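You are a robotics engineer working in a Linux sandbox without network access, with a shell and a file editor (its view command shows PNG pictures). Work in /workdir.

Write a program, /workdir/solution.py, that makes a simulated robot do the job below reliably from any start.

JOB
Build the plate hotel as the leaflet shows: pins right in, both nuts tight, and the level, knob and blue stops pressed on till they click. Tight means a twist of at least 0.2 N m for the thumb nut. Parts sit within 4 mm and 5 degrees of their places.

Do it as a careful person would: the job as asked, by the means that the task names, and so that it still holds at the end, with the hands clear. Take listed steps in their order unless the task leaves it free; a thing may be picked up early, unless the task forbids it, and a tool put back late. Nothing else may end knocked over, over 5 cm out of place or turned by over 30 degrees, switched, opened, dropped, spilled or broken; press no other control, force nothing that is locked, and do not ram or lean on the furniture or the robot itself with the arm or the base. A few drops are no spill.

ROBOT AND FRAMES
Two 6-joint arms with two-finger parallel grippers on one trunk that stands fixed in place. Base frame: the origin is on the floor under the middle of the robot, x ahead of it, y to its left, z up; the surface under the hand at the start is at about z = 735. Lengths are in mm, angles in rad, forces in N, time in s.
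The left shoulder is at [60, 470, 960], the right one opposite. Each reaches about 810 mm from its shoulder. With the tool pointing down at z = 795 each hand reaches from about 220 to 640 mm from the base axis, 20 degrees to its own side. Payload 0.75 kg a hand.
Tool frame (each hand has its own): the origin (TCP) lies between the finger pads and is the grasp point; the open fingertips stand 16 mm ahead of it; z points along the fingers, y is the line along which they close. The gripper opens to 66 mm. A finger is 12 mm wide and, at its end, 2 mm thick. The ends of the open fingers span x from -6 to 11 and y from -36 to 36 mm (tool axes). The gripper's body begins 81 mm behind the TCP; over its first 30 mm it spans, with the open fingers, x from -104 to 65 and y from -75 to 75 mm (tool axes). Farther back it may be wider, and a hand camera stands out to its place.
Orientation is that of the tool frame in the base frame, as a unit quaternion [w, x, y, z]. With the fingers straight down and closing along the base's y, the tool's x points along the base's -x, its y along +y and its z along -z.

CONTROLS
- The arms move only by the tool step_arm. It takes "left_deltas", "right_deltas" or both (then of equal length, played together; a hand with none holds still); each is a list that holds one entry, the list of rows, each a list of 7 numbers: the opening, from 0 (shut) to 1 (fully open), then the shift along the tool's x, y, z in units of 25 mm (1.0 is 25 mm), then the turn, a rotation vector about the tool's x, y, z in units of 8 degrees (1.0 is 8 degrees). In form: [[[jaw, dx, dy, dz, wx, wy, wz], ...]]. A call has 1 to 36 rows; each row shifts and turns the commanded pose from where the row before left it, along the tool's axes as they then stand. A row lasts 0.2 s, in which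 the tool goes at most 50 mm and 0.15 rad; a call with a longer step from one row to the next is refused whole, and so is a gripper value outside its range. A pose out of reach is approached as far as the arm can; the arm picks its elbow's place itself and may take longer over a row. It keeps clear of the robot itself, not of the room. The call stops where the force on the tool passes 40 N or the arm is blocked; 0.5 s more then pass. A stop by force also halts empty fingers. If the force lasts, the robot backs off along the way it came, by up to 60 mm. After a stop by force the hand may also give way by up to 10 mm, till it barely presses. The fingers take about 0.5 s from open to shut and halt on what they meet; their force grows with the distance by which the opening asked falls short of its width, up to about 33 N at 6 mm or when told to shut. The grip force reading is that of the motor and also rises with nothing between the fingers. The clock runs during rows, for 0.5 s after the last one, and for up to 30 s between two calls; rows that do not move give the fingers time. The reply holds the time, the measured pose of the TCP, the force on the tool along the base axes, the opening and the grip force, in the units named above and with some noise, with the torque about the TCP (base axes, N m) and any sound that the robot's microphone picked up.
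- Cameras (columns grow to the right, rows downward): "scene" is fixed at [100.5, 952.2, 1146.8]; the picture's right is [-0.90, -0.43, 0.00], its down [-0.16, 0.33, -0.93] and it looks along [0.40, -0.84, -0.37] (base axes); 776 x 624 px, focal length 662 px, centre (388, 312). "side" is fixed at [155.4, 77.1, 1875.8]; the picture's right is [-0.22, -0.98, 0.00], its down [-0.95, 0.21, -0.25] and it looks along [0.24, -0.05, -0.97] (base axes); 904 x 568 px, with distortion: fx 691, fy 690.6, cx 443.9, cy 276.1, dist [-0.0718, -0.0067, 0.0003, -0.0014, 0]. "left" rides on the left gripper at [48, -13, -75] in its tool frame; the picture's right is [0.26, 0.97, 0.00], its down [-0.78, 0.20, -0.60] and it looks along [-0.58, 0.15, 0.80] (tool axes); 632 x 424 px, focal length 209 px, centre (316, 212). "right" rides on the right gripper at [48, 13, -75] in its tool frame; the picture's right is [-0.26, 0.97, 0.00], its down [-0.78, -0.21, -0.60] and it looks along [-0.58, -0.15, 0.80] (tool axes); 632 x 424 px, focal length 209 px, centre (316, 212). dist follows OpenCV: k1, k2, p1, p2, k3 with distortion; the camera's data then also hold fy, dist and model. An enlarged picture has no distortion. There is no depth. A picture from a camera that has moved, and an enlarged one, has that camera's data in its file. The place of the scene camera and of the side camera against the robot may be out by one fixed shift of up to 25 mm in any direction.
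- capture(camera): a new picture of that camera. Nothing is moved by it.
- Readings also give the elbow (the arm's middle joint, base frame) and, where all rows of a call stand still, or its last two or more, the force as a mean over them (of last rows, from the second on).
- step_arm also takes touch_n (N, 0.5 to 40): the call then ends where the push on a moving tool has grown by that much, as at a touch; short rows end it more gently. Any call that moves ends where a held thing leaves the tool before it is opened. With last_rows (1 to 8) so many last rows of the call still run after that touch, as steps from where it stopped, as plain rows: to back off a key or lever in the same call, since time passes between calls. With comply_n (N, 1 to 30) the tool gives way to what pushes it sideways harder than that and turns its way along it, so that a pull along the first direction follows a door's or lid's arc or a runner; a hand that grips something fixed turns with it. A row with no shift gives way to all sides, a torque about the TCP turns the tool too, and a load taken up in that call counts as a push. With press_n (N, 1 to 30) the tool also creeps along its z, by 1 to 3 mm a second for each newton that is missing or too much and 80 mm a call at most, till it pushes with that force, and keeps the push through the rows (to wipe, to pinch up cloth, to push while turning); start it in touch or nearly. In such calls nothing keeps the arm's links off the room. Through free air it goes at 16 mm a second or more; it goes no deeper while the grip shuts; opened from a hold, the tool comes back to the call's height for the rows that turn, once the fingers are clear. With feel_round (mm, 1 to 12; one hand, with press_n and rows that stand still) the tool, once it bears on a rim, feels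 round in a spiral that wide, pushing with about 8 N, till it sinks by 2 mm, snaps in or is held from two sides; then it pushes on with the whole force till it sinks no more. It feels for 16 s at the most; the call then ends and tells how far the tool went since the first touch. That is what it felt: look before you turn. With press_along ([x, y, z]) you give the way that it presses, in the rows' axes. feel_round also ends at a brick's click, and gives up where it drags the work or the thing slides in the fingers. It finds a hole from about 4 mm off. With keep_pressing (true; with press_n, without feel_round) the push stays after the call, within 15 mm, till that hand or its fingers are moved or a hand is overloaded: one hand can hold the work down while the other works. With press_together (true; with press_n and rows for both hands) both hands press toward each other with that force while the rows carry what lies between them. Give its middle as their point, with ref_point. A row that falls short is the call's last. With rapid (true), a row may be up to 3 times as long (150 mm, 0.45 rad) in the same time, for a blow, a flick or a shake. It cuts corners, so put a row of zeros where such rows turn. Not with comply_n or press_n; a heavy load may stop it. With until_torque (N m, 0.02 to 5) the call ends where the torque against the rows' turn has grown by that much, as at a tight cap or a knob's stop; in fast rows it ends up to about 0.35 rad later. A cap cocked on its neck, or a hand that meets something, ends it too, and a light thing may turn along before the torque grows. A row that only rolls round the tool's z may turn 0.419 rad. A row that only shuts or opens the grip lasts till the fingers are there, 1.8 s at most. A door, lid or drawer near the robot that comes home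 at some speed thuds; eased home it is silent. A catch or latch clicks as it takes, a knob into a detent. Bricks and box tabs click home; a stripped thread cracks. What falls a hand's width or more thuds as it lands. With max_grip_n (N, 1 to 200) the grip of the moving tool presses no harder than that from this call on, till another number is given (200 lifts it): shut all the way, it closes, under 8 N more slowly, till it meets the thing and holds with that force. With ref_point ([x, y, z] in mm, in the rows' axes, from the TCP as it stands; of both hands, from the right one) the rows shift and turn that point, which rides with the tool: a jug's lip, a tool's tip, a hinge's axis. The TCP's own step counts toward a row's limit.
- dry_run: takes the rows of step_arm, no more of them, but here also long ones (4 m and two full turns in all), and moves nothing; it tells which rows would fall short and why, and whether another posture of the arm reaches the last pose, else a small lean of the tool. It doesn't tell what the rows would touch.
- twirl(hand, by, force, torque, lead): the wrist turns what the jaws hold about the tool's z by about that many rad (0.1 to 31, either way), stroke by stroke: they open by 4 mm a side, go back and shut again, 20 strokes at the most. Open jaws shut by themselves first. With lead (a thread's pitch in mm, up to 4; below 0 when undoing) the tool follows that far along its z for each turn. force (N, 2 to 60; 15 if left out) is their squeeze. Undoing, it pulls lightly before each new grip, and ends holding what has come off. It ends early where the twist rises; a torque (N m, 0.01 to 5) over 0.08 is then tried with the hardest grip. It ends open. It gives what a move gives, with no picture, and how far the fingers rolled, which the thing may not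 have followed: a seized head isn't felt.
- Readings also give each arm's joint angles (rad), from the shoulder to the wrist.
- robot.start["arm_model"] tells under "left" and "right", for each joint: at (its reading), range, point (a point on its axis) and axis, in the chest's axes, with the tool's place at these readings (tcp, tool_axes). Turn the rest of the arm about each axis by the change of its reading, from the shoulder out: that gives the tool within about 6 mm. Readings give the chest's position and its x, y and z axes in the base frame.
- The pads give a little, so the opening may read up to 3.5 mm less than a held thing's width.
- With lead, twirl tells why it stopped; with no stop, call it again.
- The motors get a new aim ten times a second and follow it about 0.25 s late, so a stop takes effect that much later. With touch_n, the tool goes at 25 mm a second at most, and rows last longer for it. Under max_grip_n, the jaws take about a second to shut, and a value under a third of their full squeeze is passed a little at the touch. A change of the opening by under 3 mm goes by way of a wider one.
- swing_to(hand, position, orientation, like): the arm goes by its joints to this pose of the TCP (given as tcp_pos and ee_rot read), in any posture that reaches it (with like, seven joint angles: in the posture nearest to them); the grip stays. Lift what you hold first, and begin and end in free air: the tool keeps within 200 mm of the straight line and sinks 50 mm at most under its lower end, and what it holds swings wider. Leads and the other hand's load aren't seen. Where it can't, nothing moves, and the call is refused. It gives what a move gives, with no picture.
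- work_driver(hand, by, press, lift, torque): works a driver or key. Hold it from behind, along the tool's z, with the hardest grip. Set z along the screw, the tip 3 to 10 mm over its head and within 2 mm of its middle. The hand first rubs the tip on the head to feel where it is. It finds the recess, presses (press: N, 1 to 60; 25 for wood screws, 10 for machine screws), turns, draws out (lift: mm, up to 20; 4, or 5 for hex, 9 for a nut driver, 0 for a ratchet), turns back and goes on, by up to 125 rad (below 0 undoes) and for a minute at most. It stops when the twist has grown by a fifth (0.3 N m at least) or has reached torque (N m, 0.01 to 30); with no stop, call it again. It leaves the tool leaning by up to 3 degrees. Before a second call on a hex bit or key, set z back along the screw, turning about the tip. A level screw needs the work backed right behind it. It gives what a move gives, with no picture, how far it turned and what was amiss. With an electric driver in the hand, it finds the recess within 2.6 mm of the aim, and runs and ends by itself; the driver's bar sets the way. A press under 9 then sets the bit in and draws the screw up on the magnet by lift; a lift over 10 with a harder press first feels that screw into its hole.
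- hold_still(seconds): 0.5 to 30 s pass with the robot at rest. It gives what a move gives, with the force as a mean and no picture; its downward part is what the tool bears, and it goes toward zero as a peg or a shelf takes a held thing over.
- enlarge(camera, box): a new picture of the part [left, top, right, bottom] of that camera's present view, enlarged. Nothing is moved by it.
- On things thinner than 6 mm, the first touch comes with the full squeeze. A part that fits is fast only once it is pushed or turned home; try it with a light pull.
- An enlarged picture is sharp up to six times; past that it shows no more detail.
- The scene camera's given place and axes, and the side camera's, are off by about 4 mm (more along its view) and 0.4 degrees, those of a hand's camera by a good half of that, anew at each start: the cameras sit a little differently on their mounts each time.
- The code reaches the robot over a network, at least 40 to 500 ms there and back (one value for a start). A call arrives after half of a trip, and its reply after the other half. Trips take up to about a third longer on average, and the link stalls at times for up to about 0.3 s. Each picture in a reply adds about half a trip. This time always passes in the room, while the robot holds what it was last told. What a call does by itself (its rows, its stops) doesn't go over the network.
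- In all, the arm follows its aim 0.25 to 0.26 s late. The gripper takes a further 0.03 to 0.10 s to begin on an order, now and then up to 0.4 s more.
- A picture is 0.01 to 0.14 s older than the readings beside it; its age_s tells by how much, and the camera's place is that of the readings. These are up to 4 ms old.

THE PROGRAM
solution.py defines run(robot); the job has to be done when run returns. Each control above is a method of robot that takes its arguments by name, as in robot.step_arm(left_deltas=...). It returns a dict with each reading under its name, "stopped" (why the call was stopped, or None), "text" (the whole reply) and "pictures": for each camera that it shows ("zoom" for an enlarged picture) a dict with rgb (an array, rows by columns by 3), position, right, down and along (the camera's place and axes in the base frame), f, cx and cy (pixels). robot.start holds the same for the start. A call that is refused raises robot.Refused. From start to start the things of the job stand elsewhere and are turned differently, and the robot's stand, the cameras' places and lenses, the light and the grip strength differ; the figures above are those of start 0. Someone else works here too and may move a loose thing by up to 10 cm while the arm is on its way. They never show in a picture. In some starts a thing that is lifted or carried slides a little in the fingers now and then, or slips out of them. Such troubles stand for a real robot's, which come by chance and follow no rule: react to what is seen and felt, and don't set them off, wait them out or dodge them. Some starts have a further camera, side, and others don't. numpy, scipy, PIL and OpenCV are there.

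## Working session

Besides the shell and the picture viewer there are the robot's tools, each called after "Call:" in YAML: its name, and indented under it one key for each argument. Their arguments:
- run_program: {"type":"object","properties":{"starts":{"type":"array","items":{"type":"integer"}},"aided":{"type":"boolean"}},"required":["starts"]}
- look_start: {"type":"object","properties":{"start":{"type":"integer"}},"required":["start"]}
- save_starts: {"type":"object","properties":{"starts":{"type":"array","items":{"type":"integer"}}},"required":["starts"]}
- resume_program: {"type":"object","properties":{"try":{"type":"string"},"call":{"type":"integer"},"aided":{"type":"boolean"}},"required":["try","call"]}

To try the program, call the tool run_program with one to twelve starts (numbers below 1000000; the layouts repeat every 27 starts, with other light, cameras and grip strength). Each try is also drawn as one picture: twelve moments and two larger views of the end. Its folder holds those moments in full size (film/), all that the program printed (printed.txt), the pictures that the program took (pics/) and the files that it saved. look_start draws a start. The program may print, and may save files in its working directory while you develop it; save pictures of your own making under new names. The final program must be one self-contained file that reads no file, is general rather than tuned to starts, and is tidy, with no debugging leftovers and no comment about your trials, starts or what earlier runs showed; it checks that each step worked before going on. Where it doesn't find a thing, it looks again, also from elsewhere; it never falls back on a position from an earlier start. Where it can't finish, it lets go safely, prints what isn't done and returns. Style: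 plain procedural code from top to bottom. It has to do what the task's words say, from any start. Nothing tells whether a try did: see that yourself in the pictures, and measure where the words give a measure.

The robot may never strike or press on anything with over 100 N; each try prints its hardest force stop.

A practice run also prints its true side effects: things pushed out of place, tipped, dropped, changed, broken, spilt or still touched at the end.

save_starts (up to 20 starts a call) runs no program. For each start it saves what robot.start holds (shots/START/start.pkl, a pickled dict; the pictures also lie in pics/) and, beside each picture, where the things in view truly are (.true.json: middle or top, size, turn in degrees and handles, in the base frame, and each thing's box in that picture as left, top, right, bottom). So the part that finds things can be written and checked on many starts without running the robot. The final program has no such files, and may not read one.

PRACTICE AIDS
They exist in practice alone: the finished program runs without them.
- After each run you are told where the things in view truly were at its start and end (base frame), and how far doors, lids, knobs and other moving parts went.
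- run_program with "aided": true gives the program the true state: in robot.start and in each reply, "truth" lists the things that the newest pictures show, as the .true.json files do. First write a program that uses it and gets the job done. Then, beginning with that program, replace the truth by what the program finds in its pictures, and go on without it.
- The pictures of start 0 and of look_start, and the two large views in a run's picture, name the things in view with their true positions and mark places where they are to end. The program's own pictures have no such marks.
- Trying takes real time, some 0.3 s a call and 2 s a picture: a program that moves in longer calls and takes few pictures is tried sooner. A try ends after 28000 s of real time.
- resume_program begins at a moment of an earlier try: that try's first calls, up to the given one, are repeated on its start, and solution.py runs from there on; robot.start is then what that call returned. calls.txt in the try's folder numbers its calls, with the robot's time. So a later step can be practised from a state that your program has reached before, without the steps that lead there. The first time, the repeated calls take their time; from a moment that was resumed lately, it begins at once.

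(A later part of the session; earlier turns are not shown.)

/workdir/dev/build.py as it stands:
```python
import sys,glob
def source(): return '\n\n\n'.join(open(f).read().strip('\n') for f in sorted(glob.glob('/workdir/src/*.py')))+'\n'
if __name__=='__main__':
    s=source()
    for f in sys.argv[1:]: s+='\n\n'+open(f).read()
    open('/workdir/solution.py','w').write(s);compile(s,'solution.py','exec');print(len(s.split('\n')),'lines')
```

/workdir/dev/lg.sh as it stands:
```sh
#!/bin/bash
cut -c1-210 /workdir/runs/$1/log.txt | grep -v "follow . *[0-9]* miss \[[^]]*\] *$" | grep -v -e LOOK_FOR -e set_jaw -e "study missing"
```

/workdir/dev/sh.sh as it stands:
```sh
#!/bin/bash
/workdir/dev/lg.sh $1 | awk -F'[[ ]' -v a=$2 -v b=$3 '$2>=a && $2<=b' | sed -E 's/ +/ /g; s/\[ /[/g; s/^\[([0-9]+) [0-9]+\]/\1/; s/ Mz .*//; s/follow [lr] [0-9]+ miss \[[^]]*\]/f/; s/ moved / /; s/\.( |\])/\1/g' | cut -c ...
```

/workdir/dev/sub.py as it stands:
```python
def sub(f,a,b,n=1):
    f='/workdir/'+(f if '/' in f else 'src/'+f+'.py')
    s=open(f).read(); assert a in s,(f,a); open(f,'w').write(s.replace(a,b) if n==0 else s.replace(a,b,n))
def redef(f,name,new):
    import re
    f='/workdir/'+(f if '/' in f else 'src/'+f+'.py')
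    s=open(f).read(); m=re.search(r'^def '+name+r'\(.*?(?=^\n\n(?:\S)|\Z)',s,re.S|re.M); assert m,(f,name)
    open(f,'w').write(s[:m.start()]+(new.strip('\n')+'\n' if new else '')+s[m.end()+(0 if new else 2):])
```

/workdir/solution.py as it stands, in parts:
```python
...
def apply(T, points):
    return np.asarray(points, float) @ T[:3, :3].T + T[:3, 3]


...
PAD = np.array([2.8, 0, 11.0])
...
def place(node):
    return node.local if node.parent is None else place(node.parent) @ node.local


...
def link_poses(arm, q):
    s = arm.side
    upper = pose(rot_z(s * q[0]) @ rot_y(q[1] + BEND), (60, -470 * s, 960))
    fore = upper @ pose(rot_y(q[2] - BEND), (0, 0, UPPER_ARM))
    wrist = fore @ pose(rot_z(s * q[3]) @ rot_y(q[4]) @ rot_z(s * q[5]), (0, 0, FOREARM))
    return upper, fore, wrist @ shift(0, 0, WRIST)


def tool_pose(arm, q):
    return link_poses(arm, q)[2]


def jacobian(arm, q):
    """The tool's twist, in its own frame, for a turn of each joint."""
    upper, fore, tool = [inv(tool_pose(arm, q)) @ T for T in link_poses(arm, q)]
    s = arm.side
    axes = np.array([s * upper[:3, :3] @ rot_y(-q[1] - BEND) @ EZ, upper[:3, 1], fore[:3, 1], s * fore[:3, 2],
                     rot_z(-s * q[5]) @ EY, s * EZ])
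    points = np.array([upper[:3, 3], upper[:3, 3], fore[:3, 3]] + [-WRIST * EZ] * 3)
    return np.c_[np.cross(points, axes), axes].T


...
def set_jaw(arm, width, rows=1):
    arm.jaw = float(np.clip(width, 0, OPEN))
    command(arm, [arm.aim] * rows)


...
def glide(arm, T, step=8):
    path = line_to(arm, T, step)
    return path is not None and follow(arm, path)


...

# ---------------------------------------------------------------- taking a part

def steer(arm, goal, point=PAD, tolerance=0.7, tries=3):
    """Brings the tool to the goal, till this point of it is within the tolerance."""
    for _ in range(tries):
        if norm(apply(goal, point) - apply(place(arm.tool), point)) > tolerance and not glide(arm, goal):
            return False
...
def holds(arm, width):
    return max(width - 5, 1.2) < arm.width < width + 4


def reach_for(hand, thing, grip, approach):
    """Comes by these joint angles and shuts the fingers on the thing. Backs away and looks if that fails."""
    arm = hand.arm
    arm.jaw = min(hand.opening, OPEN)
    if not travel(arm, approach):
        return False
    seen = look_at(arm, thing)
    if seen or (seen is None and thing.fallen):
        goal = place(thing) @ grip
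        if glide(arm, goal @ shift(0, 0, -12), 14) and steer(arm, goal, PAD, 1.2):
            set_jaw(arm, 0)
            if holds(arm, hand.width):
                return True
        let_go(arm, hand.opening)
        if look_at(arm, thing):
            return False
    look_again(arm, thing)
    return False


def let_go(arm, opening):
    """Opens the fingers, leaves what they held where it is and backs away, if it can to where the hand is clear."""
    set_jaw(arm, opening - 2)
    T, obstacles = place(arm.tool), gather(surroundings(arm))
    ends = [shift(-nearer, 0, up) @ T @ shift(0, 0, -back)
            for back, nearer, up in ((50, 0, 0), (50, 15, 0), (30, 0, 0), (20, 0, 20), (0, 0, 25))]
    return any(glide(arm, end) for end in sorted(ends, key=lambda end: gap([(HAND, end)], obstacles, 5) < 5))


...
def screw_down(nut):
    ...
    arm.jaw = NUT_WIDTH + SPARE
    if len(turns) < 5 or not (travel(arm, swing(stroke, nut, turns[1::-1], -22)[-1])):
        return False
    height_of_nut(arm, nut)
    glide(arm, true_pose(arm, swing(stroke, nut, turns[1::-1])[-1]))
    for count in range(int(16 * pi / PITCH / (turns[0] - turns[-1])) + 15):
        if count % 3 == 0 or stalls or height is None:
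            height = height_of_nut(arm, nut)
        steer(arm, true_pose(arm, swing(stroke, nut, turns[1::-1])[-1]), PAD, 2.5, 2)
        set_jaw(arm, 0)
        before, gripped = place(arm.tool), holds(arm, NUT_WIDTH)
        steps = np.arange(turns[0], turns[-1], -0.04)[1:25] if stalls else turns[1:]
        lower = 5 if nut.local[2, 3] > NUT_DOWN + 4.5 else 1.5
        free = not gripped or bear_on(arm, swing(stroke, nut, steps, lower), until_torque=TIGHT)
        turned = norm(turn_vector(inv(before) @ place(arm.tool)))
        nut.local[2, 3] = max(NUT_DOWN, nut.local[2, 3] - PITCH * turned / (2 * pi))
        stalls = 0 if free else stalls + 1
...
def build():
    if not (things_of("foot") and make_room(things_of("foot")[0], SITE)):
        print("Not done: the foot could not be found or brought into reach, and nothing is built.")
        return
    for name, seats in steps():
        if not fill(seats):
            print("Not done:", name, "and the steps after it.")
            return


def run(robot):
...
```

```bash
cd /workdir; bash dev/sh.sh 052_start146 797 862 | cut -c1-130 | grep -v "see upright"; echo ....; bash dev/sh.sh 052_start146 1020 1040 | cut -c1-130
```

```text
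797 f off [-1.8 -0.1 32 ] rot [-0.2 0.2 -0.2] w 29.5 F [-3 6 -1]
799 see nest True [0 0 -0] 0.1 n 335 0.91/280/1 0.90/279/0 0.91/280/0
800 f off [2.4 0.5 27.8] rot [0 -0.1 -0.2] w 29.5 F [-4 6 -0]
801 f off [0 0 24.8] rot [0.2 -0.1 0.4] w 29.5 F [5 -8 -3]
802 shove None w 29.5 off [-0.4 -0.7 18.5] rot [0.1 0.3 -0.3] w 29.5 F [-1 1 -2]
804 see nest True [0.2 0 -0.8] 1.3 n 348 0.86/276/23 0.88/278/0 0.87/278/0
805 f off [-0.5 -1.7 31.4] rot [-0.1 0.3 -0.2] w 29.5 F [2 -4 -5]
807 see nest True [0 -0 -0.2] 0.5 n 334 0.89/273/3 0.91/280/0 0.92/280/0
808 f off [0.5 0.3 31.2] rot [0.1 -0.3 -0.2] w 29.5 F [-4 7 -1]
809 f off [-0.4 0.2 26.9] rot [-0 0 -0] w 29.5 F [-4 5 -2]
810 f off [-0.1 0.6 24.5] rot [-0 0.1 0.2] w 29.5 F [-2 4 -1]
811 shove None w 29.5 off [0.8 0.5 16.5] rot [0.1 -0.2 0.2] w 29.5 F [-1 2 -2]
813 see nest True [-0 -0 -0] 0.0 n 348 0.90/284/0 0.89/283/0 0.88/283/0
814 shove None w 29.5 off [1.6 -2.3 3.9] rot [0.2 0.3 -0.2] w 29.5 F [-7 5 7]
815 press None w 29.5 off [1.1 -2.9 3.6] rot [-0.4 0.5 -0.3] w 29.5 F [-2 4 1]
816 relax None w 29.5 off [1.4 -3 4.2] rot [-0.4 0.6 -0.3] w 29.5 F [-1 -0 1]
818 see nest False [0 -0 -0] 0.0 n 348 0.34/112/12 0.38/149/28 0.41/145/4
818 PUSH_HOME False
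819 f off [0.5 -2.2 29.5] rot [-0.5 0.2 0 ] w 29.5 F [1 -4 -4]
821 see nest True [1.3 0.1 -4.1] 8.8 n 335 0.46/150/24 0.63/203/5 0.88/265/1
822 f off [0.3 0.8 35.2] rot [0.5 -0.4 -0.1] w 29.5 F [-3 4 -2]
823 f off [-0.6 0.4 27.9] rot [-0.1 0.2 0.1] w 29.5 F [-5 6 -1]
824 f off [1.7 0.8 26.9] rot [0.1 -0.4 0.1] w 29.5 F [-0 -0 0]
825 f off [-0.8 -0.4 23.4] rot [-0 0.2 -0.1] w 29.5 F [5 -7 -3]
826 f off [-0.6 -0.2 23.4] rot [0 0 0.1] w 29.5 F [-2 4 -2]
827 shove None w 29.5 off [0.7 0.7 17.3] rot [0.1 -0.1 0.1] w 29.5 F [-1 1 -3]
829 see nest True [0 -0 -0.1] 0.2 n 342 0.84/268/1 0.84/268/0 0.84/268/0
830 shove None w 29.5 off [0.9 0.7 1.5] rot [0.2 -0.1 0.3] w 29.5 F [-2 1 -1]
831 press None w 29.5 off [0.7 0.3 0.9] rot [-0.2 0 0.1] w 29.5 F [-2 2 0]
832 relax None w 29.5 off [0.8 0.4 3.5] rot [-0.2 0.2 0.2] w 29.5 F [-5 6 -2]
834 see nest True [0.1 -0 -0.4] 0.6 n 341 0.84/266/6 0.85/272/1 0.84/261/0
834 PUSH_HOME False
835 f off [0.5 0.6 30.3] rot [-0.2 0.5 -0.1] w 29.5 F [1 -1 -5]
837 see nest True [0 -0 -0.1] 0.2 n 325 0.84/262/1 0.86/265/0 0.87/265/0
838 f off [2.6 1.1 30.8] rot [0 -0.2 -0.1] w 29.5 F [4 -8 -1]
839 f off [1 0.9 24.5] rot [0 -0.2 -0.1] w 29.5 F [4 -7 -2]
840 shove None w 29.5 off [1.2 0.9 20.2] rot [0.2 -0.6 0.3] w 29.5 F [-2 2 -2]
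841 relax None w 29.5 off [0.8 0.9 20.4] rot [0.3 -0.5 0.4] w 29.5 F [1 -2 -2]
843 see nest True [-0 -0 -0] 0.1 n 341 0.84/268/0 0.85/271/0 0.84/269/0
844 f off [-3.8 0.8 29.8] rot [-0.1 0.3 0.3] w 29.5 F [1 -1 -5]
846 see nest True [0 -0 -0] 0.1 n 326 0.86/265/1 0.86/267/0 0.79/248/2
847 f off [-0.6 0.7 30.8] rot [0.3 -0.2 -0.1] w 29.5 F [0 -0 -0]
848 f off [-0.8 -0.4 27.2] rot [0.2 -0 -0.3] w 29.5 F [1 -1 -0]
849 f off [-2.3 -1.1 24.2] rot [-0.4 -0.1 0.2] w 29.5 F [-4 6 -2]
850 f off [-0.9 0.6 25 ] rot [0.3 -0.2 0.2] w 29.5 F [-1 0 -0]
851 f off [-2.9 -0.6 24.2] rot [-0 0.4 -0 ] w 29.5 F [3 -4 -3]
852 shove None w 29.5 off [-0.2 0.3 17.4] rot [0.2 -0.3 -0.3] w 29.5 F [3 -3 -2]
854 see nest True [-0 -0 -0] 0.0 n 342 0.86/272/0 0.86/269/0 0.86/269/0
855 shove None w 29.5 off [0.8 0.5 1 ] rot [0 -0.5 0 ] w 29.5 F [-2 2 -2]
856 press None w 29.5 off [0.7 0.2 -0.1] rot [0 -0.5 -0.2] w 29.5 F [2 -2 1]
857 relax None w 29.5 off [0.8 0.1 -0 ] rot [0 -0.4 -0.3] w 29.5 F [-1 2 -3]
859 see nest True [0.2 -0 -0.6] 0.9 n 341 0.82/261/12 0.84/266/0 0.84/256/0
859 PUSH_HOME True
859 INSERT True
....
1020 f off [0.7 -24.8 30 ] rot [0.3 -0.1 -0.3] w 29.5 F [-4 -8 -1]
1020 CARRY True
1022 see nest True [0.1 -0.1 0 ] 0.3 n 342 0.87/279/2 0.86/280/0 0.87/280/0
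1022 see upright True [-1.5 -0.4 -0.7] 0.3 n 74 0.89/65/4 0.92/68/2 0.92/69/0
1023 f off [-1 0.2 32.2] rot [-0.4 0.3 0.1] w 29.5 F [-4 -6 -2]
1025 see nest True [0 -0 -0] 0.1 n 327 0.87/273/1 0.88/274/0 0.88/275/0
1025 see upright True [0.1 -0.2 -0 ] 0.2 n 41 0.80/28/1 0.81/29/0 0.85/25/0
1026 f off [0.3 0.3 26.8] rot [0.3 -0.3 0.1] w 29.5 F [5 12 -1]
1027 f off [-0 -0.1 26.8] rot [0.2 -0.2 0.1] w 29.5 F [3 8 -3]
1028 f off [-0.3 -0.7 23.9] rot [-0.1 0.4 -0.4] w 29.5 F [0 1 0]
1029 f off [0.4 0.5 23.5] rot [-0.1 -0.5 0.4] w 29.5 F [-5 -9 -2]
1030 shove None w 29.5 off [0.2 0.8 17.9] rot [0.1 0.2 -0.4] w 29.5 F [-1 -1 -2]
1032 see nest True [0.1 0 -0.2] 0.2 n 341 0.85/274/1 0.87/275/0 0.86/273/0
1032 see upright True [-0.3 0.2 -0.5] 0.1 n 50 0.90/37/1 0.94/37/2 0.94/37/0
1033 shove None w 29.5 off [-0.4 0.2 6.7] rot [0.2 -0 0.1] w 29.5 F [-4 -4 3]
1034 press None w 29.5 off [-0.1 -2.5 4.5] rot [-0.5 -0.3 0.2] w 29.5 F [-1 -3 2]
1035 relax None w 29.5 off [-0 -2.7 4.5] rot [-0.7 -0.2 0.3] w 29.5 F [2 6 -0]
1037 see nest True [3.1 0.1 -5.9] 13.1 n 341 0.27/107/2 0.40/143/15 0.85/254/2
1037 see upright True [0.5 -0.4 0.4] 0.2 n 52 0.92/41/1 0.92/40/1 0.92/41/0
1037 PUSH_HOME False
1038 f off [-1.9 1 38.8] rot [11.8 -0.6 -0.2] w 29.5 F [3 7 -7]
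1039 f off [-1 -20.2 45.3] rot [12.7 -0.4 -0.7] w 29.5 F [5 10 -2]
1039 INSERT False
1040 CARRY True
```

```bash
cd /workdir; cat > /tmp/e.py <<'E'
exec(open('/workdir/dev/sub.py').read())
redef('k_work','steer','''
def steer(arm, goal, tolerance=0.7, tries=3):
    """Brings the tool to the goal, till its pads are within the tolerance. False if something is in the way."""
    def miss():
        return norm(apply(goal, PAD) - apply(place(arm.tool), PAD))
    for _ in range(tries):
        before = miss()
        if before > tolerance and not (glide(arm, goal) and miss() < max(7, 0.7 * before)):
            return False
    return True
''')
sub('k_work','steer(arm, goal, PAD, 1.2)','steer(arm, goal, 1.2)')
sub('l_nut','[-1]), PAD, 2.5, 2)','[-1]), 2.5, 2)')
sub('k_work','''    """Opens the fingers, leaves what they held where it is and backs away, if it can to where the hand is clear."""
    set_jaw(arm, opening - 2)
''','''    """Leaves what the fingers hold where it is and backs away, if it can to where the hand is clear."""
    if arm.width > EMPTY:
        set_jaw(arm, opening - 2)
''')
sub('k_work','''# ---------------------------------------------------------------- taking a part

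''','''# ---------------------------------------------------------------- taking a part

EMPTY = 1.2


''')
sub('k_work','max(width - 5, 1.2) < arm.width','max(width - 5, EMPTY) < arm.width')
sub('z_run','''            print("Not done:", name, "and the steps after it.")
            return
''','''            print("Not done:", name, "and the steps after it.")
            return
    print("The plate hotel is built.")
''')
E
python /tmp/e.py; python dev/build.py; cat > /tmp/unused.py <<'E'
import ast,re,collections
s=open('/workdir/solution.py').read();t=ast.parse(s)
uses=collections.Counter(n.id for n in ast.walk(t) if isinstance(n,ast.Name) and isinstance(n.ctx,ast.Load))
for n in t.body:
    if isinstance(n,ast.FunctionDef):
        if not uses[n.name] and n.name!='run': print('unused fn',n.name)
        u={x.id for x in ast.walk(n) if isinstance(x,ast.Name) and isinstance(x.ctx,ast.Load)}
        d={x.id for x in ast.walk(n) if isinstance(x,ast.Name) and isinstance(x.ctx,ast.Store)}|{a.arg for a in n.args.args}
        if d-u-{'_'}: print(n.name,'unused',d-u-{'_'})
    elif isinstance(n,ast.Assign):
        for x in ast.walk(n.targets[0]):
            if isinstance(x,ast.Name) and not uses[x.id]: print('unused const',x.id)
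import builtins
defined={x.id for x in ast.walk(t) if isinstance(x,ast.Name) and isinstance(x.ctx,ast.Store)}|{x.name for x in ast.walk(t) if isinstance(x,ast.FunctionDef)}|{x.arg for x in ast.walk(t) if isinstance(x,ast.arg)}|{(a.asname or a.name) for x in ast.walk(t) if isinstance(x,(ast.Import,ast.ImportFrom)) for a in x.names}|set(dir(builtins))
print('undefined',set(uses)-defined)
print([l for l in s.split('\n') if 'print(' in l or 'open(' in l or 'class ' in l])
E
python /tmp/unused.py; cat src/b_shape.py; grep -h "w [0-9.]* " runs/05[12]_*/log.txt | grep -E "set_jaw None w [0-4]\.[0-9]" | awk '{print $6}' | sort | uniq -c | tr '\n' ';'; python - <<'E'
import re,glob,numpy as np
big=[]
for f in glob.glob('/workdir/runs/0[45]*/log.txt'):
    L=open(f).read().split('\n')
    for i,l in enumerate(L):
        if 'GRASP True' in l:
            j=i-2;m=[]
            while 'follow' in L[j]:
                m.append(np.linalg.norm([float(x) for x in re.search(r'miss \[(.*?)\]',L[j]).group(1).split()]));j-=1
            if len(m)>1: big.append((max(m[:-1]),f.split('/')[-2],l.split()[0],[round(x,1) for x in m[::-1]]))
big.sort(reverse=True);print(len(big));[print(b[1:]) for b in big[:8]]
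E
```

```text
2602 lines
jacobian unused {'tool'}
undefined set()
['    """How well each pixel fits each class of colour, judged against the blue of the table."""', '        print("Not done: the foot could not be found or brought into reach, and nothing is built.")', '            print("Not done:", name, "and the steps after it.")', '    print("The plate hotel is built.")']
# ---------------------------------------------------------------- shapes
# A shape is a set of convex solids. Its edge samples are rows of
# [point, tangent, normal of one face, normal of the other, solid, smooth].

def axis_frame(axis):
    """Maps (u, v, along) to x, y, z for a solid drawn out along x, y or z."""
    return {"x": np.array([EY, EZ, EX]), "y": np.array([EX, EZ, EY]), "z": np.eye(3)}[axis]


def hull(corners, step=2.5):
    """The convex solid with these corners."""
    corners = np.array(corners, float)
    skin = ConvexHull(corners)
    planes, rows = skin.equations * [1, 1, 1, -1], []
    for i, k in itertools.product(range(len(planes)), range(3)):
        j = skin.neighbors[i, k]
        n1, n2 = planes[i, :3], planes[j, :3]
        if i < j and n1 @ n2 < 0.9999:
            a, b = corners[np.delete(skin.simplices[i], k)]
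            count = int(round(norm(b - a) / step - 0.3))
            rows += [np.r_[a + (b - a) * (m + 0.5) / count, unit(b - a), n1, n2, 0, n1 @ n2 > 0.9]
                     for m in range(count)]
    return Record(planes=np.unique(planes.round(5), axis=0), samples=np.array(rows).reshape(-1, 14),
                  cones=[], corners=corners)


def prism(axis, outline, lo, hi, step=2.5):
    """A convex outline drawn out from lo to hi along the axis."""
    return hull(np.array([(*p, h) for p in outline for h in (lo, hi)]) @ axis_frame(axis), step)


def box(x0, x1, y0, y1, z0, z1, step=2.5):
    x0, x1, y0, y1 = min(x0, x1), max(x0, x1), min(y0, y1), max(y0, y1)
    return prism("z", [(x0, y0), (x1, y0), (x1, y1), (x0, y1)], z0, z1, step)


def circle_samples(F, centre, r, h, n1, n2, smooth, step=1.5):
    a = np.linspace(0, 2 * pi, max(12, int(2 * pi * r / step)), endpoint=False)
    out = np.c_[cos(a), sin(a), 0 * a]
    return np.c_[(out * r + [*centre, h]) @ F, np.c_[-sin(a), cos(a), 0 * a] @ F,
                 (out * n1[0] + EZ * n1[1]) @ F, (out * n2[0] + EZ * n2[1]) @ F,
                 0 * a, smooth + 0 * a]


def lathe(axis, centre, profile):
    """A convex round solid; the profile lists (radius, height) from bottom to top."""
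    F, P = axis_frame(axis), np.array(profile, float)
    side = np.diff(P, axis=0)
    normals = np.vstack([[0, -1], unit(np.c_[side[:, 1], -side[:, 0]]), [0, 1]])
    samples = [circle_samples(F, centre, *P[i], normals[i], normals[i + 1],
                              normals[i] @ normals[i + 1] > 0.6) for i in range(len(P))]
    a = np.arange(8) * pi / 4
    ring = np.c_[cos(a), sin(a)] * P[:, 0].max() + centre
    solid = prism(axis, ring, P[0, 1], P[-1, 1], step=1e3)
    solid.samples = np.vstack(samples)
    solid.cones = [(F, np.array([*centre, 0.0]), P[i], P[i + 1], normals[i + 1])
                   for i in range(len(side)) if norm(side[i]) > 2]
    return solid


def rounded(r, lo, hi, below, above):
    """The profile of a cylinder whose rims are rounded by these radii."""
    arc = radians([15, 45, 75])
    bottom = [(r - below * (1 - sin(a)), lo + below * (1 - cos(a))) for a in [0, *arc[1:2], pi / 2]]
    top = [(r - above * (1 - cos(a)), hi - above * (1 - sin(a))) for a in [0, *arc[1:2], pi / 2]]
    return (bottom if below else [(r, lo)]) + (top if above else [(r, hi)])


def hole(axis, centre, r, h, facing):
    """The rim of a hole in a face that looks along (+1) or against (-1) the axis."""
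    samples = circle_samples(axis_frame(axis), centre, r, h, (0, facing), (0, facing), 0)
    return Record(planes=None, samples=samples, cones=[])


def print_on(solid):
    """The rims of the solid's faces across y, as mere lines on the faces of another."""
    S = solid.samples[np.abs(solid.samples[:, 4]) < 0.5]
    S[:, 6:12] = np.sign(S[:, 1:2]) * np.tile(EY, 2)
    return Record(planes=None, samples=S, cones=[])


def make_shape(items):
    solids = [s for s in items if s.planes is not None]
    samples, cones = [], []
    for i, item in enumerate(solids + [s for s in items if s.planes is None]):
        samples.append(item.samples + np.eye(14)[12] * i)
        cones += [(i, *c) for c in item.cones]
    shape = Record(planes=np.vstack([s.planes for s in solids]), cones=cones,
                   first=np.cumsum([0] + [len(s.planes) for s in solids[:-1]]),
                   corners=[s.corners for s in solids])
    shape.lo, shape.hi = np.vstack(shape.corners).min(0), np.vstack(shape.corners).max(0)
    S = np.vstack(samples)
    point, n1, n2 = S[:, :3], S[:, 6:9], S[:, 9:12]
    past1, past2 = [depth_outside(shape, point + 0.4 * (a - b)) < 0 for a, b in ((n1, n2), (n2, n1))]
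    outside = depth_outside(shape, point + 0.4 * (n1 + n2)) > 0
    seam = ((n1 * n2).sum(1) < 0.6) & outside & (past1 != past2)
    shape.all_samples = S
    shape.kept = (outside | (past1 != past2)) & ~seam
    shape.samples = S[shape.kept]
    return shape


def middle_of(shape):
    return (shape.lo + shape.hi) / 2


def size_of(shape):
    return norm(shape.hi - shape.lo)


def depth_outside(shape, points):
    """About how far the points lie outside the shape (negative inside)."""
    height = points @ shape.planes[:, :3].T - shape.planes[:, 3]
    return np.maximum.reduceat(height, shape.first, axis=1).min(1)


def sight_blocked(shape, eye, points, grow=-0.2):
    """For each point and solid, whether the solid stands between the eye and the point."""
    N = shape.planes[:, :3].astype(np.float32)
    room = (shape.planes[:, 3] + grow - N @ eye).astype(np.float32)
    rate = (points - eye).astype(np.float32) @ N.T
    t = room / np.where(np.abs(rate) < 1e-6, 1e-6, rate)
    enter = np.maximum.reduceat(np.where(rate <= -1e-6, t, 0), shape.first, axis=1)
    leave = np.minimum.reduceat(np.where(rate > -1e-6, t, 1), shape.first, axis=1)
    return enter < np.minimum(leave, 1)


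def facing_edges(shape, eye):
    """The edge samples that face the eye (shape frame); the last column marks outlines."""
    S = shape.samples
    view = unit(eye - S[:, :3])
    f1, f2 = (S[:, 6:9] * view).sum(1), (S[:, 9:12] * view).sum(1)
    outline = np.minimum(f1, f2) < 0
    keep = (np.maximum(f1, f2) > 0.02) & (outline | (S[:, 13] == 0))
    rows = [np.c_[S[:, :13], outline][keep]]
    for i, F, centre, a, b, n in shape.cones:
        e = F @ eye - centre
        c = (n @ a - n[1] * e[2]) / max(n[0] * np.hypot(e[0], e[1]), 1e-9)
        if abs(c) < 1:
            count = int(norm(b - a) / 1.5)
            along = a + (b - a) * (np.arange(count)[:, None] + 0.5) / count
            for angle in np.arctan2(e[1], e[0]) + np.arccos(c) * np.array([1, -1]):
                B = np.array([[cos(angle), sin(angle), 0], EZ])
                rest = np.r_[unit(b - a) @ B @ F, n @ B @ F, n @ B @ F, i, 1]
                rows.append(np.c_[(along @ B + centre) @ F, np.tile(rest, (count, 1))])
    return np.vstack(rows)


      2 0.0;      1 0.1;      2 2.7;      3 2.8;      3 2.9;      2 3.0;      1 3.1;1629
('052_start143', '[857', [np.float64(6.2), np.float64(6.0), np.float64(3.5), np.float64(1.7)])
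('046_start120', '[184', [np.float64(2.8), np.float64(3.1), np.float64(2.9), np.float64(5.9)])
('045_start111', '[583', [np.float64(5.5), np.float64(5.5), np.float64(2.0), np.float64(1.8)])
('046_start119', '[1000', [np.float64(1.9), np.float64(4.6), np.float64(2.6), np.float64(5.5)])
('052_start145', '[41', [np.float64(4.8), np.float64(1.8), np.float64(2.6), np.float64(5.3)])
('044_start107', '[1062', [np.float64(4.6), np.float64(4.8), np.float64(1.5), np.float64(3.0)])
('051_start134', '[931', [np.float64(4.2), np.float64(4.2), np.float64(4.7), np.float64(0.8)])
('049_start7', '[60', [np.float64(3.4), np.float64(4.6), np.float64(2.4), np.float64(1.2)])
```

```bash
cd /workdir; cat > /tmp/e.py <<'E'
exec(open('/workdir/dev/sub.py').read())
sub('f_arm','    upper, fore, tool = [inv(tool_pose(arm, q)) @ T for T in link_poses(arm, q)]','    upper, fore = [inv(tool_pose(arm, q)) @ T for T in link_poses(arm, q)[:2]]')
sub('b_shape','    room = (shape.planes[:, 3] + grow - N @ eye).astype(np.float32)','    ahead = (shape.planes[:, 3] + grow - N @ eye).astype(np.float32)')
sub('b_shape','    t = room / np.where','    t = ahead / np.where')
sub('b_shape','''    arc = radians([15, 45, 75])
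    bottom = [(r - below * (1 - sin(a)), lo + below * (1 - cos(a))) for a in [0, *arc[1:2], pi / 2]]
    top = [(r - above * (1 - cos(a)), hi - above * (1 - sin(a))) for a in [0, *arc[1:2], pi / 2]]
''','''    arc = radians([0, 45, 90])
    bottom = [(r - below * (1 - sin(a)), lo + below * (1 - cos(a))) for a in arc]
    top = [(r - above * (1 - cos(a)), hi - above * (1 - sin(a))) for a in arc]
''')
E
python /tmp/e.py; grep -n "\.kept" src/*.py; python dev/build.py; python /tmp/unused.py | head -3; python -c "
import importlib.util as u
s=u.spec_from_file_location('s','/workdir/solution.py');m=u.module_from_spec(s);s.loader.exec_module(m);print('imports ok')"; rm -rf __pycache__; cp -r src keep/src_053; cp solution.py keep/solution_053.py
```

```text
src/b_shape.py:98:    shape.kept = (outside | (past1 != past2)) & ~seam
src/b_shape.py:99:    shape.samples = S[shape.kept]
2602 lines
undefined set()
['    """How well each pixel fits each class of colour, judged against the blue of the table."""', '        print("Not done: the foot could not be found or brought into reach, and nothing is built.")', '            print("Not done:", name, "and the steps after it.")', '    print("The plate hotel is built.")']
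imports ok
```

Call:
run_program:
  starts: [150,151,152,153,154,155,156,157]

```text
start 150: the program ran to its end; ended at 1843 s after 1168 calls; force stops 0; side effects: none; picture: runs/053_start150/film.png
truly, at the start (base frame, mm): hotel foot middle [624.0, -98.0, 762.0], turned 172.0 degrees; slotted upright middle [470.0, 298.0, 747.0], turned -1.0 degrees; locking pin middle [404.0, 108.0, 743.0], turned -81.0 degrees; plate nest middle [323.0, 198.0, 755.0], turned -93.0 degrees; plate nest middle [335.0, 442.0, 755.0], turned -28.0 degrees; slotted upright middle [506.0, -342.0, 747.0], turned -175.0 degrees; locking pin middle [282.0, -183.0, 743.0], turned -129.0 degrees; plate nest middle [317.0, -300.0, 755.0], turned -90.0 degrees; plate nest middle [366.0, -469.0, 755.0], turned -153.0 degrees; tie bar middle [378.0, -25.0, 746.0], turned -94.0 degrees; target post middle [715.0, -456.0, 764.0], turned -68.0 degrees; camera target middle [497.0, -496.0, 771.0], turned 2.0 degrees; thumb nut middle [563.0, 187.0, 744.0], turned 81.0 degrees; plate stop middle [546.0, 92.0, 744.0], turned -157.0 degrees; plate stop middle [615.0, 300.0, 744.0], turned -24.0 degrees; thumb nut middle [610.0, -251.0, 744.0], turned -112.0 degrees
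truly, at the end (base frame, mm): hotel foot middle [442.0, -28.0, 762.0], turned -91.0 degrees; slotted upright middle [512.0, 30.0, 853.0], turned -91.0 degrees; locking pin middle [502.0, 30.0, 768.0], turned -89.0 degrees; plate nest middle [425.0, 31.0, 816.0], turned -91.0 degrees; plate nest middle [423.0, 31.0, 886.0], turned -91.0 degrees; slotted upright middle [509.0, -89.0, 853.0], turned -91.0 degrees; locking pin middle [500.0, -90.0, 768.0], turned -89.0 degrees; plate nest middle [421.0, -87.0, 886.0], turned -91.0 degrees; plate nest middle [422.0, -88.0, 816.0], turned -91.0 degrees; tie bar middle [513.0, -30.0, 945.0], turned -91.0 degrees; target post middle [379.0, -165.0, 778.0], turned -91.0 degrees; camera target middle [379.0, -165.0, 823.0], turned 89.0 degrees; thumb nut middle [515.0, 30.0, 953.0], turned 81.0 degrees; plate stop middle [350.0, 33.0, 833.0], turned -12.0 degrees; plate stop middle [348.0, 33.0, 903.0], turned -85.0 degrees; thumb nut middle [512.0, -89.0, 953.0], turned -110.0 degrees
The plate hotel is built.

start 151: the program ran to its end; ended at 1597 s after 1008 calls; force stops 0; side effects: none; picture: runs/053_start151/film.png
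truly, at the start (base frame, mm): hotel foot middle [405.0, -80.0, 762.0], turned -90.0 degrees; slotted upright middle [469.0, 222.0, 747.0], turned 6.0 degrees; locking pin middle [209.0, 67.0, 743.0], turned -90.0 degrees; plate nest middle [294.0, 154.0, 755.0], turned -91.0 degrees; plate nest middle [297.0, 335.0, 755.0], turned -93.0 degrees; slotted upright middle [477.0, -380.0, 747.0], turned -169.0 degrees; locking pin middle [232.0, -225.0, 743.0], turned -110.0 degrees; plate nest middle [278.0, -330.0, 755.0], turned -106.0 degrees; plate nest middle [293.0, -519.0, 755.0], turned -4.0 degrees; tie bar middle [243.0, -77.0, 746.0], turned -97.0 degrees; target post middle [383.0, -538.0, 764.0], turned -77.0 degrees; camera target middle [509.0, -538.0, 771.0], turned 18.0 degrees; thumb nut middle [545.0, 100.0, 744.0], turned 23.0 degrees; plate stop middle [546.0, 196.0, 744.0], turned 159.0 degrees; plate stop middle [554.0, 290.0, 744.0], turned 46.0 degrees; thumb nut middle [569.0, -240.0, 744.0], turned -127.0 degrees
truly, at the end (base frame, mm): hotel foot middle [405.0, -80.0, 762.0], turned -90.0 degrees; slotted upright middle [474.0, -20.0, 853.0], turned -90.0 degrees; locking pin middle [465.0, -20.0, 768.0], turned -89.0 degrees; plate nest middle [386.0, -21.0, 886.0], turned -90.0 degrees; plate nest middle [387.0, -20.0, 816.0], turned -90.0 degrees; slotted upright middle [474.0, -140.0, 853.0], turned -90.0 degrees; locking pin middle [463.0, -139.0, 768.0], turned -91.0 degrees; plate nest middle [386.0, -140.0, 886.0], turned -90.0 degrees; plate nest middle [387.0, -140.0, 816.0], turned -90.0 degrees; tie bar middle [477.0, -81.0, 945.0], turned 91.0 degrees; target post middle [346.0, -218.0, 778.0], turned -90.0 degrees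; camera target middle [345.0, -218.0, 823.0], turned 91.0 degrees; thumb nut middle [477.0, -20.0, 953.0], turned 7.0 degrees; plate stop middle [312.0, -20.0, 833.0], turned -61.0 degrees; plate stop middle [311.0, -21.0, 903.0], turned -54.0 degrees; thumb nut middle [478.0, -140.0, 953.0], turned -143.0 degrees
The plate hotel is built.

start 152: the program ran to its end; ended at 1881 s after 1025 calls; force stops 0; side effects: none; picture: runs/053_start152/film.png
truly, at the start (base frame, mm): hotel foot middle [455.0, -30.0, 762.0], turned -90.0 degrees; slotted upright middle [484.0, 303.0, 747.0], turned 3.0 degrees; locking pin middle [282.0, 99.0, 743.0], turned -118.0 degrees; plate nest middle [323.0, 244.0, 755.0], turned -104.0 degrees; plate nest middle [346.0, 387.0, 755.0], turned -88.0 degrees; slotted upright middle [475.0, -376.0, 747.0], turned -180.0 degrees; locking pin middle [258.0, -186.0, 743.0], turned -88.0 degrees; plate nest middle [331.0, -278.0, 755.0], turned -84.0 degrees; plate nest middle [289.0, -488.0, 755.0], turned -28.0 degrees; tie bar middle [272.0, -48.0, 746.0], turned 69.0 degrees; target post middle [655.0, -415.0, 764.0], turned 159.0 degrees; camera target middle [570.0, -507.0, 771.0], turned 27.0 degrees; thumb nut middle [554.0, 199.0, 744.0], turned 137.0 degrees; plate stop middle [612.0, 239.0, 744.0], turned -39.0 degrees; plate stop middle [572.0, 285.0, 744.0], turned 130.0 degrees; thumb nut middle [678.0, -209.0, 744.0], turned 133.0 degrees
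truly, at the end (base frame, mm): hotel foot middle [455.0, -30.0, 762.0], turned -90.0 degrees; slotted upright middle [524.0, 30.0, 853.0], turned -90.0 degrees; locking pin middle [514.0, 30.0, 768.0], turned -89.0 degrees; plate nest middle [437.0, 30.0, 816.0], turned -90.0 degrees; plate nest middle [435.0, 30.0, 886.0], turned -90.0 degrees; slotted upright middle [524.0, -90.0, 853.0], turned -90.0 degrees; locking pin middle [514.0, -89.0, 768.0], turned -93.0 degrees; plate nest middle [436.0, -90.0, 886.0], turned -90.0 degrees; plate nest middle [437.0, -90.0, 816.0], turned -90.0 degrees; tie bar middle [526.0, -30.0, 945.0], turned -89.0 degrees; target post middle [395.0, -168.0, 778.0], turned -91.0 degrees; camera target middle [395.0, -168.0, 823.0], turned 89.0 degrees; thumb nut middle [527.0, 30.0, 953.0], turned 137.0 degrees; plate stop middle [360.0, 30.0, 903.0], turned -141.0 degrees; plate stop middle [362.0, 30.0, 833.0], turned -81.0 degrees; thumb nut middle [527.0, -90.0, 953.0], turned 116.0 degrees
The plate hotel is built.

start 153: the program ran to its end; ended at 1651 s after 951 calls; force stops 0; side effects: none; picture: runs/053_start153/film.png
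truly, at the start (base frame, mm): hotel foot middle [405.0, 20.0, 762.0], turned -90.0 degrees; slotted upright middle [438.0, 316.0, 747.0], turned 5.0 degrees; locking pin middle [250.0, 141.0, 743.0], turned -107.0 degrees; plate nest middle [294.0, 258.0, 755.0], turned -84.0 degrees; plate nest middle [289.0, 427.0, 755.0], turned -177.0 degrees; slotted upright middle [424.0, -308.0, 747.0], turned -177.0 degrees; locking pin middle [242.0, -132.0, 743.0], turned -92.0 degrees; plate nest middle [283.0, -227.0, 755.0], turned -88.0 degrees; plate nest middle [284.0, -425.0, 755.0], turned 139.0 degrees; tie bar middle [245.0, -8.0, 746.0], turned -89.0 degrees; target post middle [677.0, -255.0, 764.0], turned 139.0 degrees; camera target middle [597.0, -318.0, 771.0], turned -7.0 degrees; thumb nut middle [509.0, 248.0, 744.0], turned -108.0 degrees; plate stop middle [559.0, 227.0, 744.0], turned -151.0 degrees; plate stop middle [515.0, 406.0, 744.0], turned -152.0 degrees; thumb nut middle [502.0, -193.0, 744.0], turned 145.0 degrees
truly, at the end (base frame, mm): hotel foot middle [405.0, 20.0, 762.0], turned -90.0 degrees; slotted upright middle [474.0, 80.0, 853.0], turned -90.0 degrees; locking pin middle [464.0, 79.0, 768.0], turned -89.0 degrees; plate nest middle [386.0, 79.0, 886.0], turned -90.0 degrees; plate nest middle [387.0, 79.0, 816.0], turned -90.0 degrees; slotted upright middle [474.0, -40.0, 853.0], turned -90.0 degrees; locking pin middle [465.0, -39.0, 768.0], turned -92.0 degrees; plate nest middle [386.0, -40.0, 886.0], turned -90.0 degrees; plate nest middle [387.0, -40.0, 816.0], turned -90.0 degrees; tie bar middle [478.0, 20.0, 945.0], turned 91.0 degrees; target post middle [346.0, -118.0, 778.0], turned -90.0 degrees; camera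 target middle [346.0, -117.0, 823.0], turned 90.0 degrees; thumb nut middle [477.0, 80.0, 953.0], turned -52.0 degrees; plate stop middle [312.0, 79.0, 833.0], turned -176.0 degrees; plate stop middle [311.0, 80.0, 903.0], turned 131.0 degrees; thumb nut middle [477.0, -40.0, 953.0], turned 9.0 degrees
The plate hotel is built.

start 154: the program ran to its end; ended at 924 s after 563 calls; force stops 0; side effects: none; picture: runs/053_start154/film.png
truly, at the start (base frame, mm): hotel foot middle [469.0, 8.0, 762.0], turned 172.0 degrees; slotted upright middle [433.0, 383.0, 747.0], turned -2.0 degrees; locking pin middle [280.0, 211.0, 743.0], turned -106.0 degrees; plate nest middle [282.0, 310.0, 755.0], turned -89.0 degrees; plate nest middle [283.0, 524.0, 755.0], turned 118.0 degrees; slotted upright middle [435.0, -239.0, 747.0], turned 180.0 degrees; locking pin middle [239.0, -65.0, 743.0], turned -80.0 degrees; plate nest middle [291.0, -177.0, 755.0], turned -91.0 degrees; plate nest middle [298.0, -347.0, 755.0], turned -66.0 degrees; tie bar middle [255.0, 60.0, 746.0], turned -95.0 degrees; target post middle [524.0, -453.0, 764.0], turned -113.0 degrees; camera target middle [577.0, -373.0, 771.0], turned 9.0 degrees; thumb nut middle [461.0, 217.0, 744.0], turned 66.0 degrees; plate stop middle [547.0, 206.0, 744.0], turned -147.0 degrees; plate stop middle [527.0, 311.0, 744.0], turned 19.0 degrees; thumb nut middle [515.0, -171.0, 744.0], turned -84.0 degrees
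truly, at the end (base frame, mm): hotel foot middle [440.0, -27.0, 762.0], turned -91.0 degrees; slotted upright middle [511.0, 32.0, 853.0], turned -91.0 degrees; locking pin middle [238.0, 173.0, 743.0], turned -176.0 degrees; plate nest middle [363.0, 404.0, 755.0], turned -84.0 degrees; plate nest middle [283.0, 524.0, 755.0], turned 118.0 degrees; slotted upright middle [510.0, -88.0, 853.0], turned -91.0 degrees; locking pin middle [500.0, 32.0, 768.0], turned -91.0 degrees; plate nest middle [638.0, -284.0, 755.0], turned -81.0 degrees; plate nest middle [298.0, -347.0, 755.0], turned -66.0 degrees; tie bar middle [497.0, 575.0, 746.0], turned 11.0 degrees; target post middle [524.0, -453.0, 764.0], turned -113.0 degrees; camera target middle [577.0, -373.0, 771.0], turned 9.0 degrees; thumb nut middle [461.0, 217.0, 744.0], turned 66.0 degrees; plate stop middle [547.0, 206.0, 744.0], turned -147.0 degrees; plate stop middle [527.0, 311.0, 744.0], turned 19.0 degrees; thumb nut middle [518.0, -288.0, 744.0], turned -137.0 degrees
Not done: pins and the steps after it.

start 155: the program ran to its end; ended at 2482 s after 1632 calls; force stops 1, the hardest at 40 N; side effects: none; picture: runs/053_start155/film.png
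truly, at the start (base frame, mm): hotel foot middle [525.0, -15.0, 762.0], turned 92.0 degrees; slotted upright middle [482.0, 276.0, 747.0], turned -2.0 degrees; locking pin middle [349.0, 94.0, 743.0], turned -106.0 degrees; plate nest middle [346.0, 241.0, 755.0], turned -87.0 degrees; plate nest middle [341.0, 405.0, 755.0], turned 140.0 degrees; slotted upright middle [487.0, -327.0, 747.0], turned -180.0 degrees; locking pin middle [283.0, -176.0, 743.0], turned -84.0 degrees; plate nest middle [322.0, -259.0, 755.0], turned -89.0 degrees; plate nest middle [343.0, -404.0, 755.0], turned -108.0 degrees; tie bar middle [314.0, -66.0, 746.0], turned -58.0 degrees; target post middle [511.0, -529.0, 764.0], turned -48.0 degrees; camera target middle [647.0, -500.0, 771.0], turned -9.0 degrees; thumb nut middle [568.0, 206.0, 744.0], turned -85.0 degrees; plate stop middle [663.0, 90.0, 744.0], turned 130.0 degrees; plate stop middle [591.0, 268.0, 744.0], turned 166.0 degrees; thumb nut middle [713.0, -163.0, 744.0], turned -34.0 degrees
truly, at the end (base frame, mm): hotel foot middle [440.0, -22.0, 762.0], turned -88.0 degrees; slotted upright middle [507.0, 40.0, 853.0], turned -88.0 degrees; locking pin middle [497.0, 41.0, 768.0], turned -90.0 degrees; plate nest middle [418.0, 37.0, 886.0], turned -88.0 degrees; plate nest middle [419.0, 37.0, 816.0], turned -88.0 degrees; slotted upright middle [511.0, -79.0, 853.0], turned -88.0 degrees; locking pin middle [502.0, -80.0, 768.0], turned -87.0 degrees; plate nest middle [424.0, -82.0, 816.0], turned -88.0 degrees; plate nest middle [423.0, -82.0, 886.0], turned -88.0 degrees; tie bar middle [511.0, -19.0, 945.0], turned -88.0 degrees; target post middle [386.0, -162.0, 778.0], turned -89.0 degrees; camera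 target middle [385.0, -163.0, 823.0], turned 91.0 degrees; thumb nut middle [509.0, 41.0, 953.0], turned 143.0 degrees; plate stop middle [343.0, 34.0, 903.0], turned 67.0 degrees; plate stop middle [344.0, 34.0, 833.0], turned 48.0 degrees; thumb nut middle [514.0, -79.0, 953.0], turned -13.0 degrees
The plate hotel is built.

start 156: the program ran to its end; ended at 1728 s after 1087 calls; force stops 0; side effects: none; picture: runs/053_start156/film.png
truly, at the start (base frame, mm): hotel foot middle [405.0, 20.0, 762.0], turned -90.0 degrees; slotted upright middle [435.0, 329.0, 747.0], turned 0.0 degrees; locking pin middle [212.0, 165.0, 743.0], turned -85.0 degrees; plate nest middle [296.0, 266.0, 755.0], turned -96.0 degrees; plate nest middle [301.0, 433.0, 755.0], turned -96.0 degrees; slotted upright middle [446.0, -274.0, 747.0], turned 178.0 degrees; locking pin middle [246.0, -75.0, 743.0], turned -87.0 degrees; plate nest middle [281.0, -223.0, 755.0], turned -84.0 degrees; plate nest middle [306.0, -355.0, 755.0], turned -86.0 degrees; tie bar middle [242.0, 38.0, 746.0], turned 71.0 degrees; target post middle [438.0, -466.0, 764.0], turned -75.0 degrees; camera target middle [590.0, -375.0, 771.0], turned -2.0 degrees; thumb nut middle [563.0, 85.0, 744.0], turned 106.0 degrees; plate stop middle [540.0, 193.0, 744.0], turned -147.0 degrees; plate stop middle [594.0, 280.0, 744.0], turned -81.0 degrees; thumb nut middle [652.0, -118.0, 744.0], turned -145.0 degrees
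truly, at the end (base frame, mm): hotel foot middle [405.0, 20.0, 762.0], turned -90.0 degrees; slotted upright middle [474.0, 80.0, 853.0], turned -90.0 degrees; locking pin middle [464.0, 80.0, 768.0], turned -89.0 degrees; plate nest middle [386.0, 80.0, 886.0], turned -90.0 degrees; plate nest middle [387.0, 81.0, 816.0], turned -90.0 degrees; slotted upright middle [474.0, -40.0, 853.0], turned -90.0 degrees; locking pin middle [465.0, -40.0, 768.0], turned -89.0 degrees; plate nest middle [386.0, -39.0, 886.0], turned -90.0 degrees; plate nest middle [387.0, -39.0, 816.0], turned -90.0 degrees; tie bar middle [477.0, 19.0, 945.0], turned 91.0 degrees; target post middle [345.0, -118.0, 778.0], turned -90.0 degrees; camera target middle [346.0, -118.0, 823.0], turned 90.0 degrees; thumb nut middle [478.0, 80.0, 953.0], turned 109.0 degrees; plate stop middle [311.0, 80.0, 904.0], turned -149.0 degrees; plate stop middle [312.0, 81.0, 834.0], turned -97.0 degrees; thumb nut middle [478.0, -40.0, 953.0], turned -153.0 degrees
The plate hotel is built.

start 157: the program ran to its end; ended at 1529 s after 1010 calls; force stops 0; side effects: none; picture: runs/053_start157/film.png
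truly, at the start (base frame, mm): hotel foot middle [455.0, -30.0, 762.0], turned -90.0 degrees; slotted upright middle [504.0, 260.0, 747.0], turned 1.0 degrees; locking pin middle [283.0, 110.0, 743.0], turned -97.0 degrees; plate nest middle [330.0, 219.0, 755.0], turned -87.0 degrees; plate nest middle [344.0, 414.0, 755.0], turned -64.0 degrees; slotted upright middle [482.0, -326.0, 747.0], turned 175.0 degrees; locking pin middle [301.0, -133.0, 743.0], turned -88.0 degrees; plate nest middle [327.0, -268.0, 755.0], turned -94.0 degrees; plate nest middle [325.0, -433.0, 755.0], turned -100.0 degrees; tie bar middle [276.0, -22.0, 746.0], turned 66.0 degrees; target post middle [473.0, -543.0, 764.0], turned -98.0 degrees; camera target middle [634.0, -354.0, 771.0], turned -28.0 degrees; thumb nut middle [627.0, 69.0, 744.0], turned 171.0 degrees; plate stop middle [594.0, 214.0, 744.0], turned -152.0 degrees; plate stop middle [621.0, 343.0, 744.0], turned -33.0 degrees; thumb nut middle [576.0, -267.0, 744.0], turned 23.0 degrees
truly, at the end (base frame, mm): hotel foot middle [455.0, -30.0, 762.0], turned -90.0 degrees; slotted upright middle [524.0, 30.0, 853.0], turned -90.0 degrees; locking pin middle [514.0, 29.0, 768.0], turned -89.0 degrees; plate nest middle [437.0, 30.0, 816.0], turned -90.0 degrees; plate nest middle [435.0, 30.0, 886.0], turned -90.0 degrees; slotted upright middle [524.0, -90.0, 853.0], turned -90.0 degrees; locking pin middle [514.0, -90.0, 768.0], turned -89.0 degrees; plate nest middle [437.0, -90.0, 816.0], turned -90.0 degrees; plate nest middle [435.0, -90.0, 886.0], turned -90.0 degrees; tie bar middle [526.0, -30.0, 945.0], turned -90.0 degrees; target post middle [395.0, -168.0, 778.0], turned -90.0 degrees; camera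 target middle [395.0, -169.0, 823.0], turned 90.0 degrees; thumb nut middle [527.0, 30.0, 953.0], turned 144.0 degrees; plate stop middle [360.0, 30.0, 903.0], turned 164.0 degrees; plate stop middle [362.0, 30.0, 833.0], turned 175.0 degrees; thumb nut middle [527.0, -90.0, 953.0], turned 49.0 degrees
The plate hotel is built.
```

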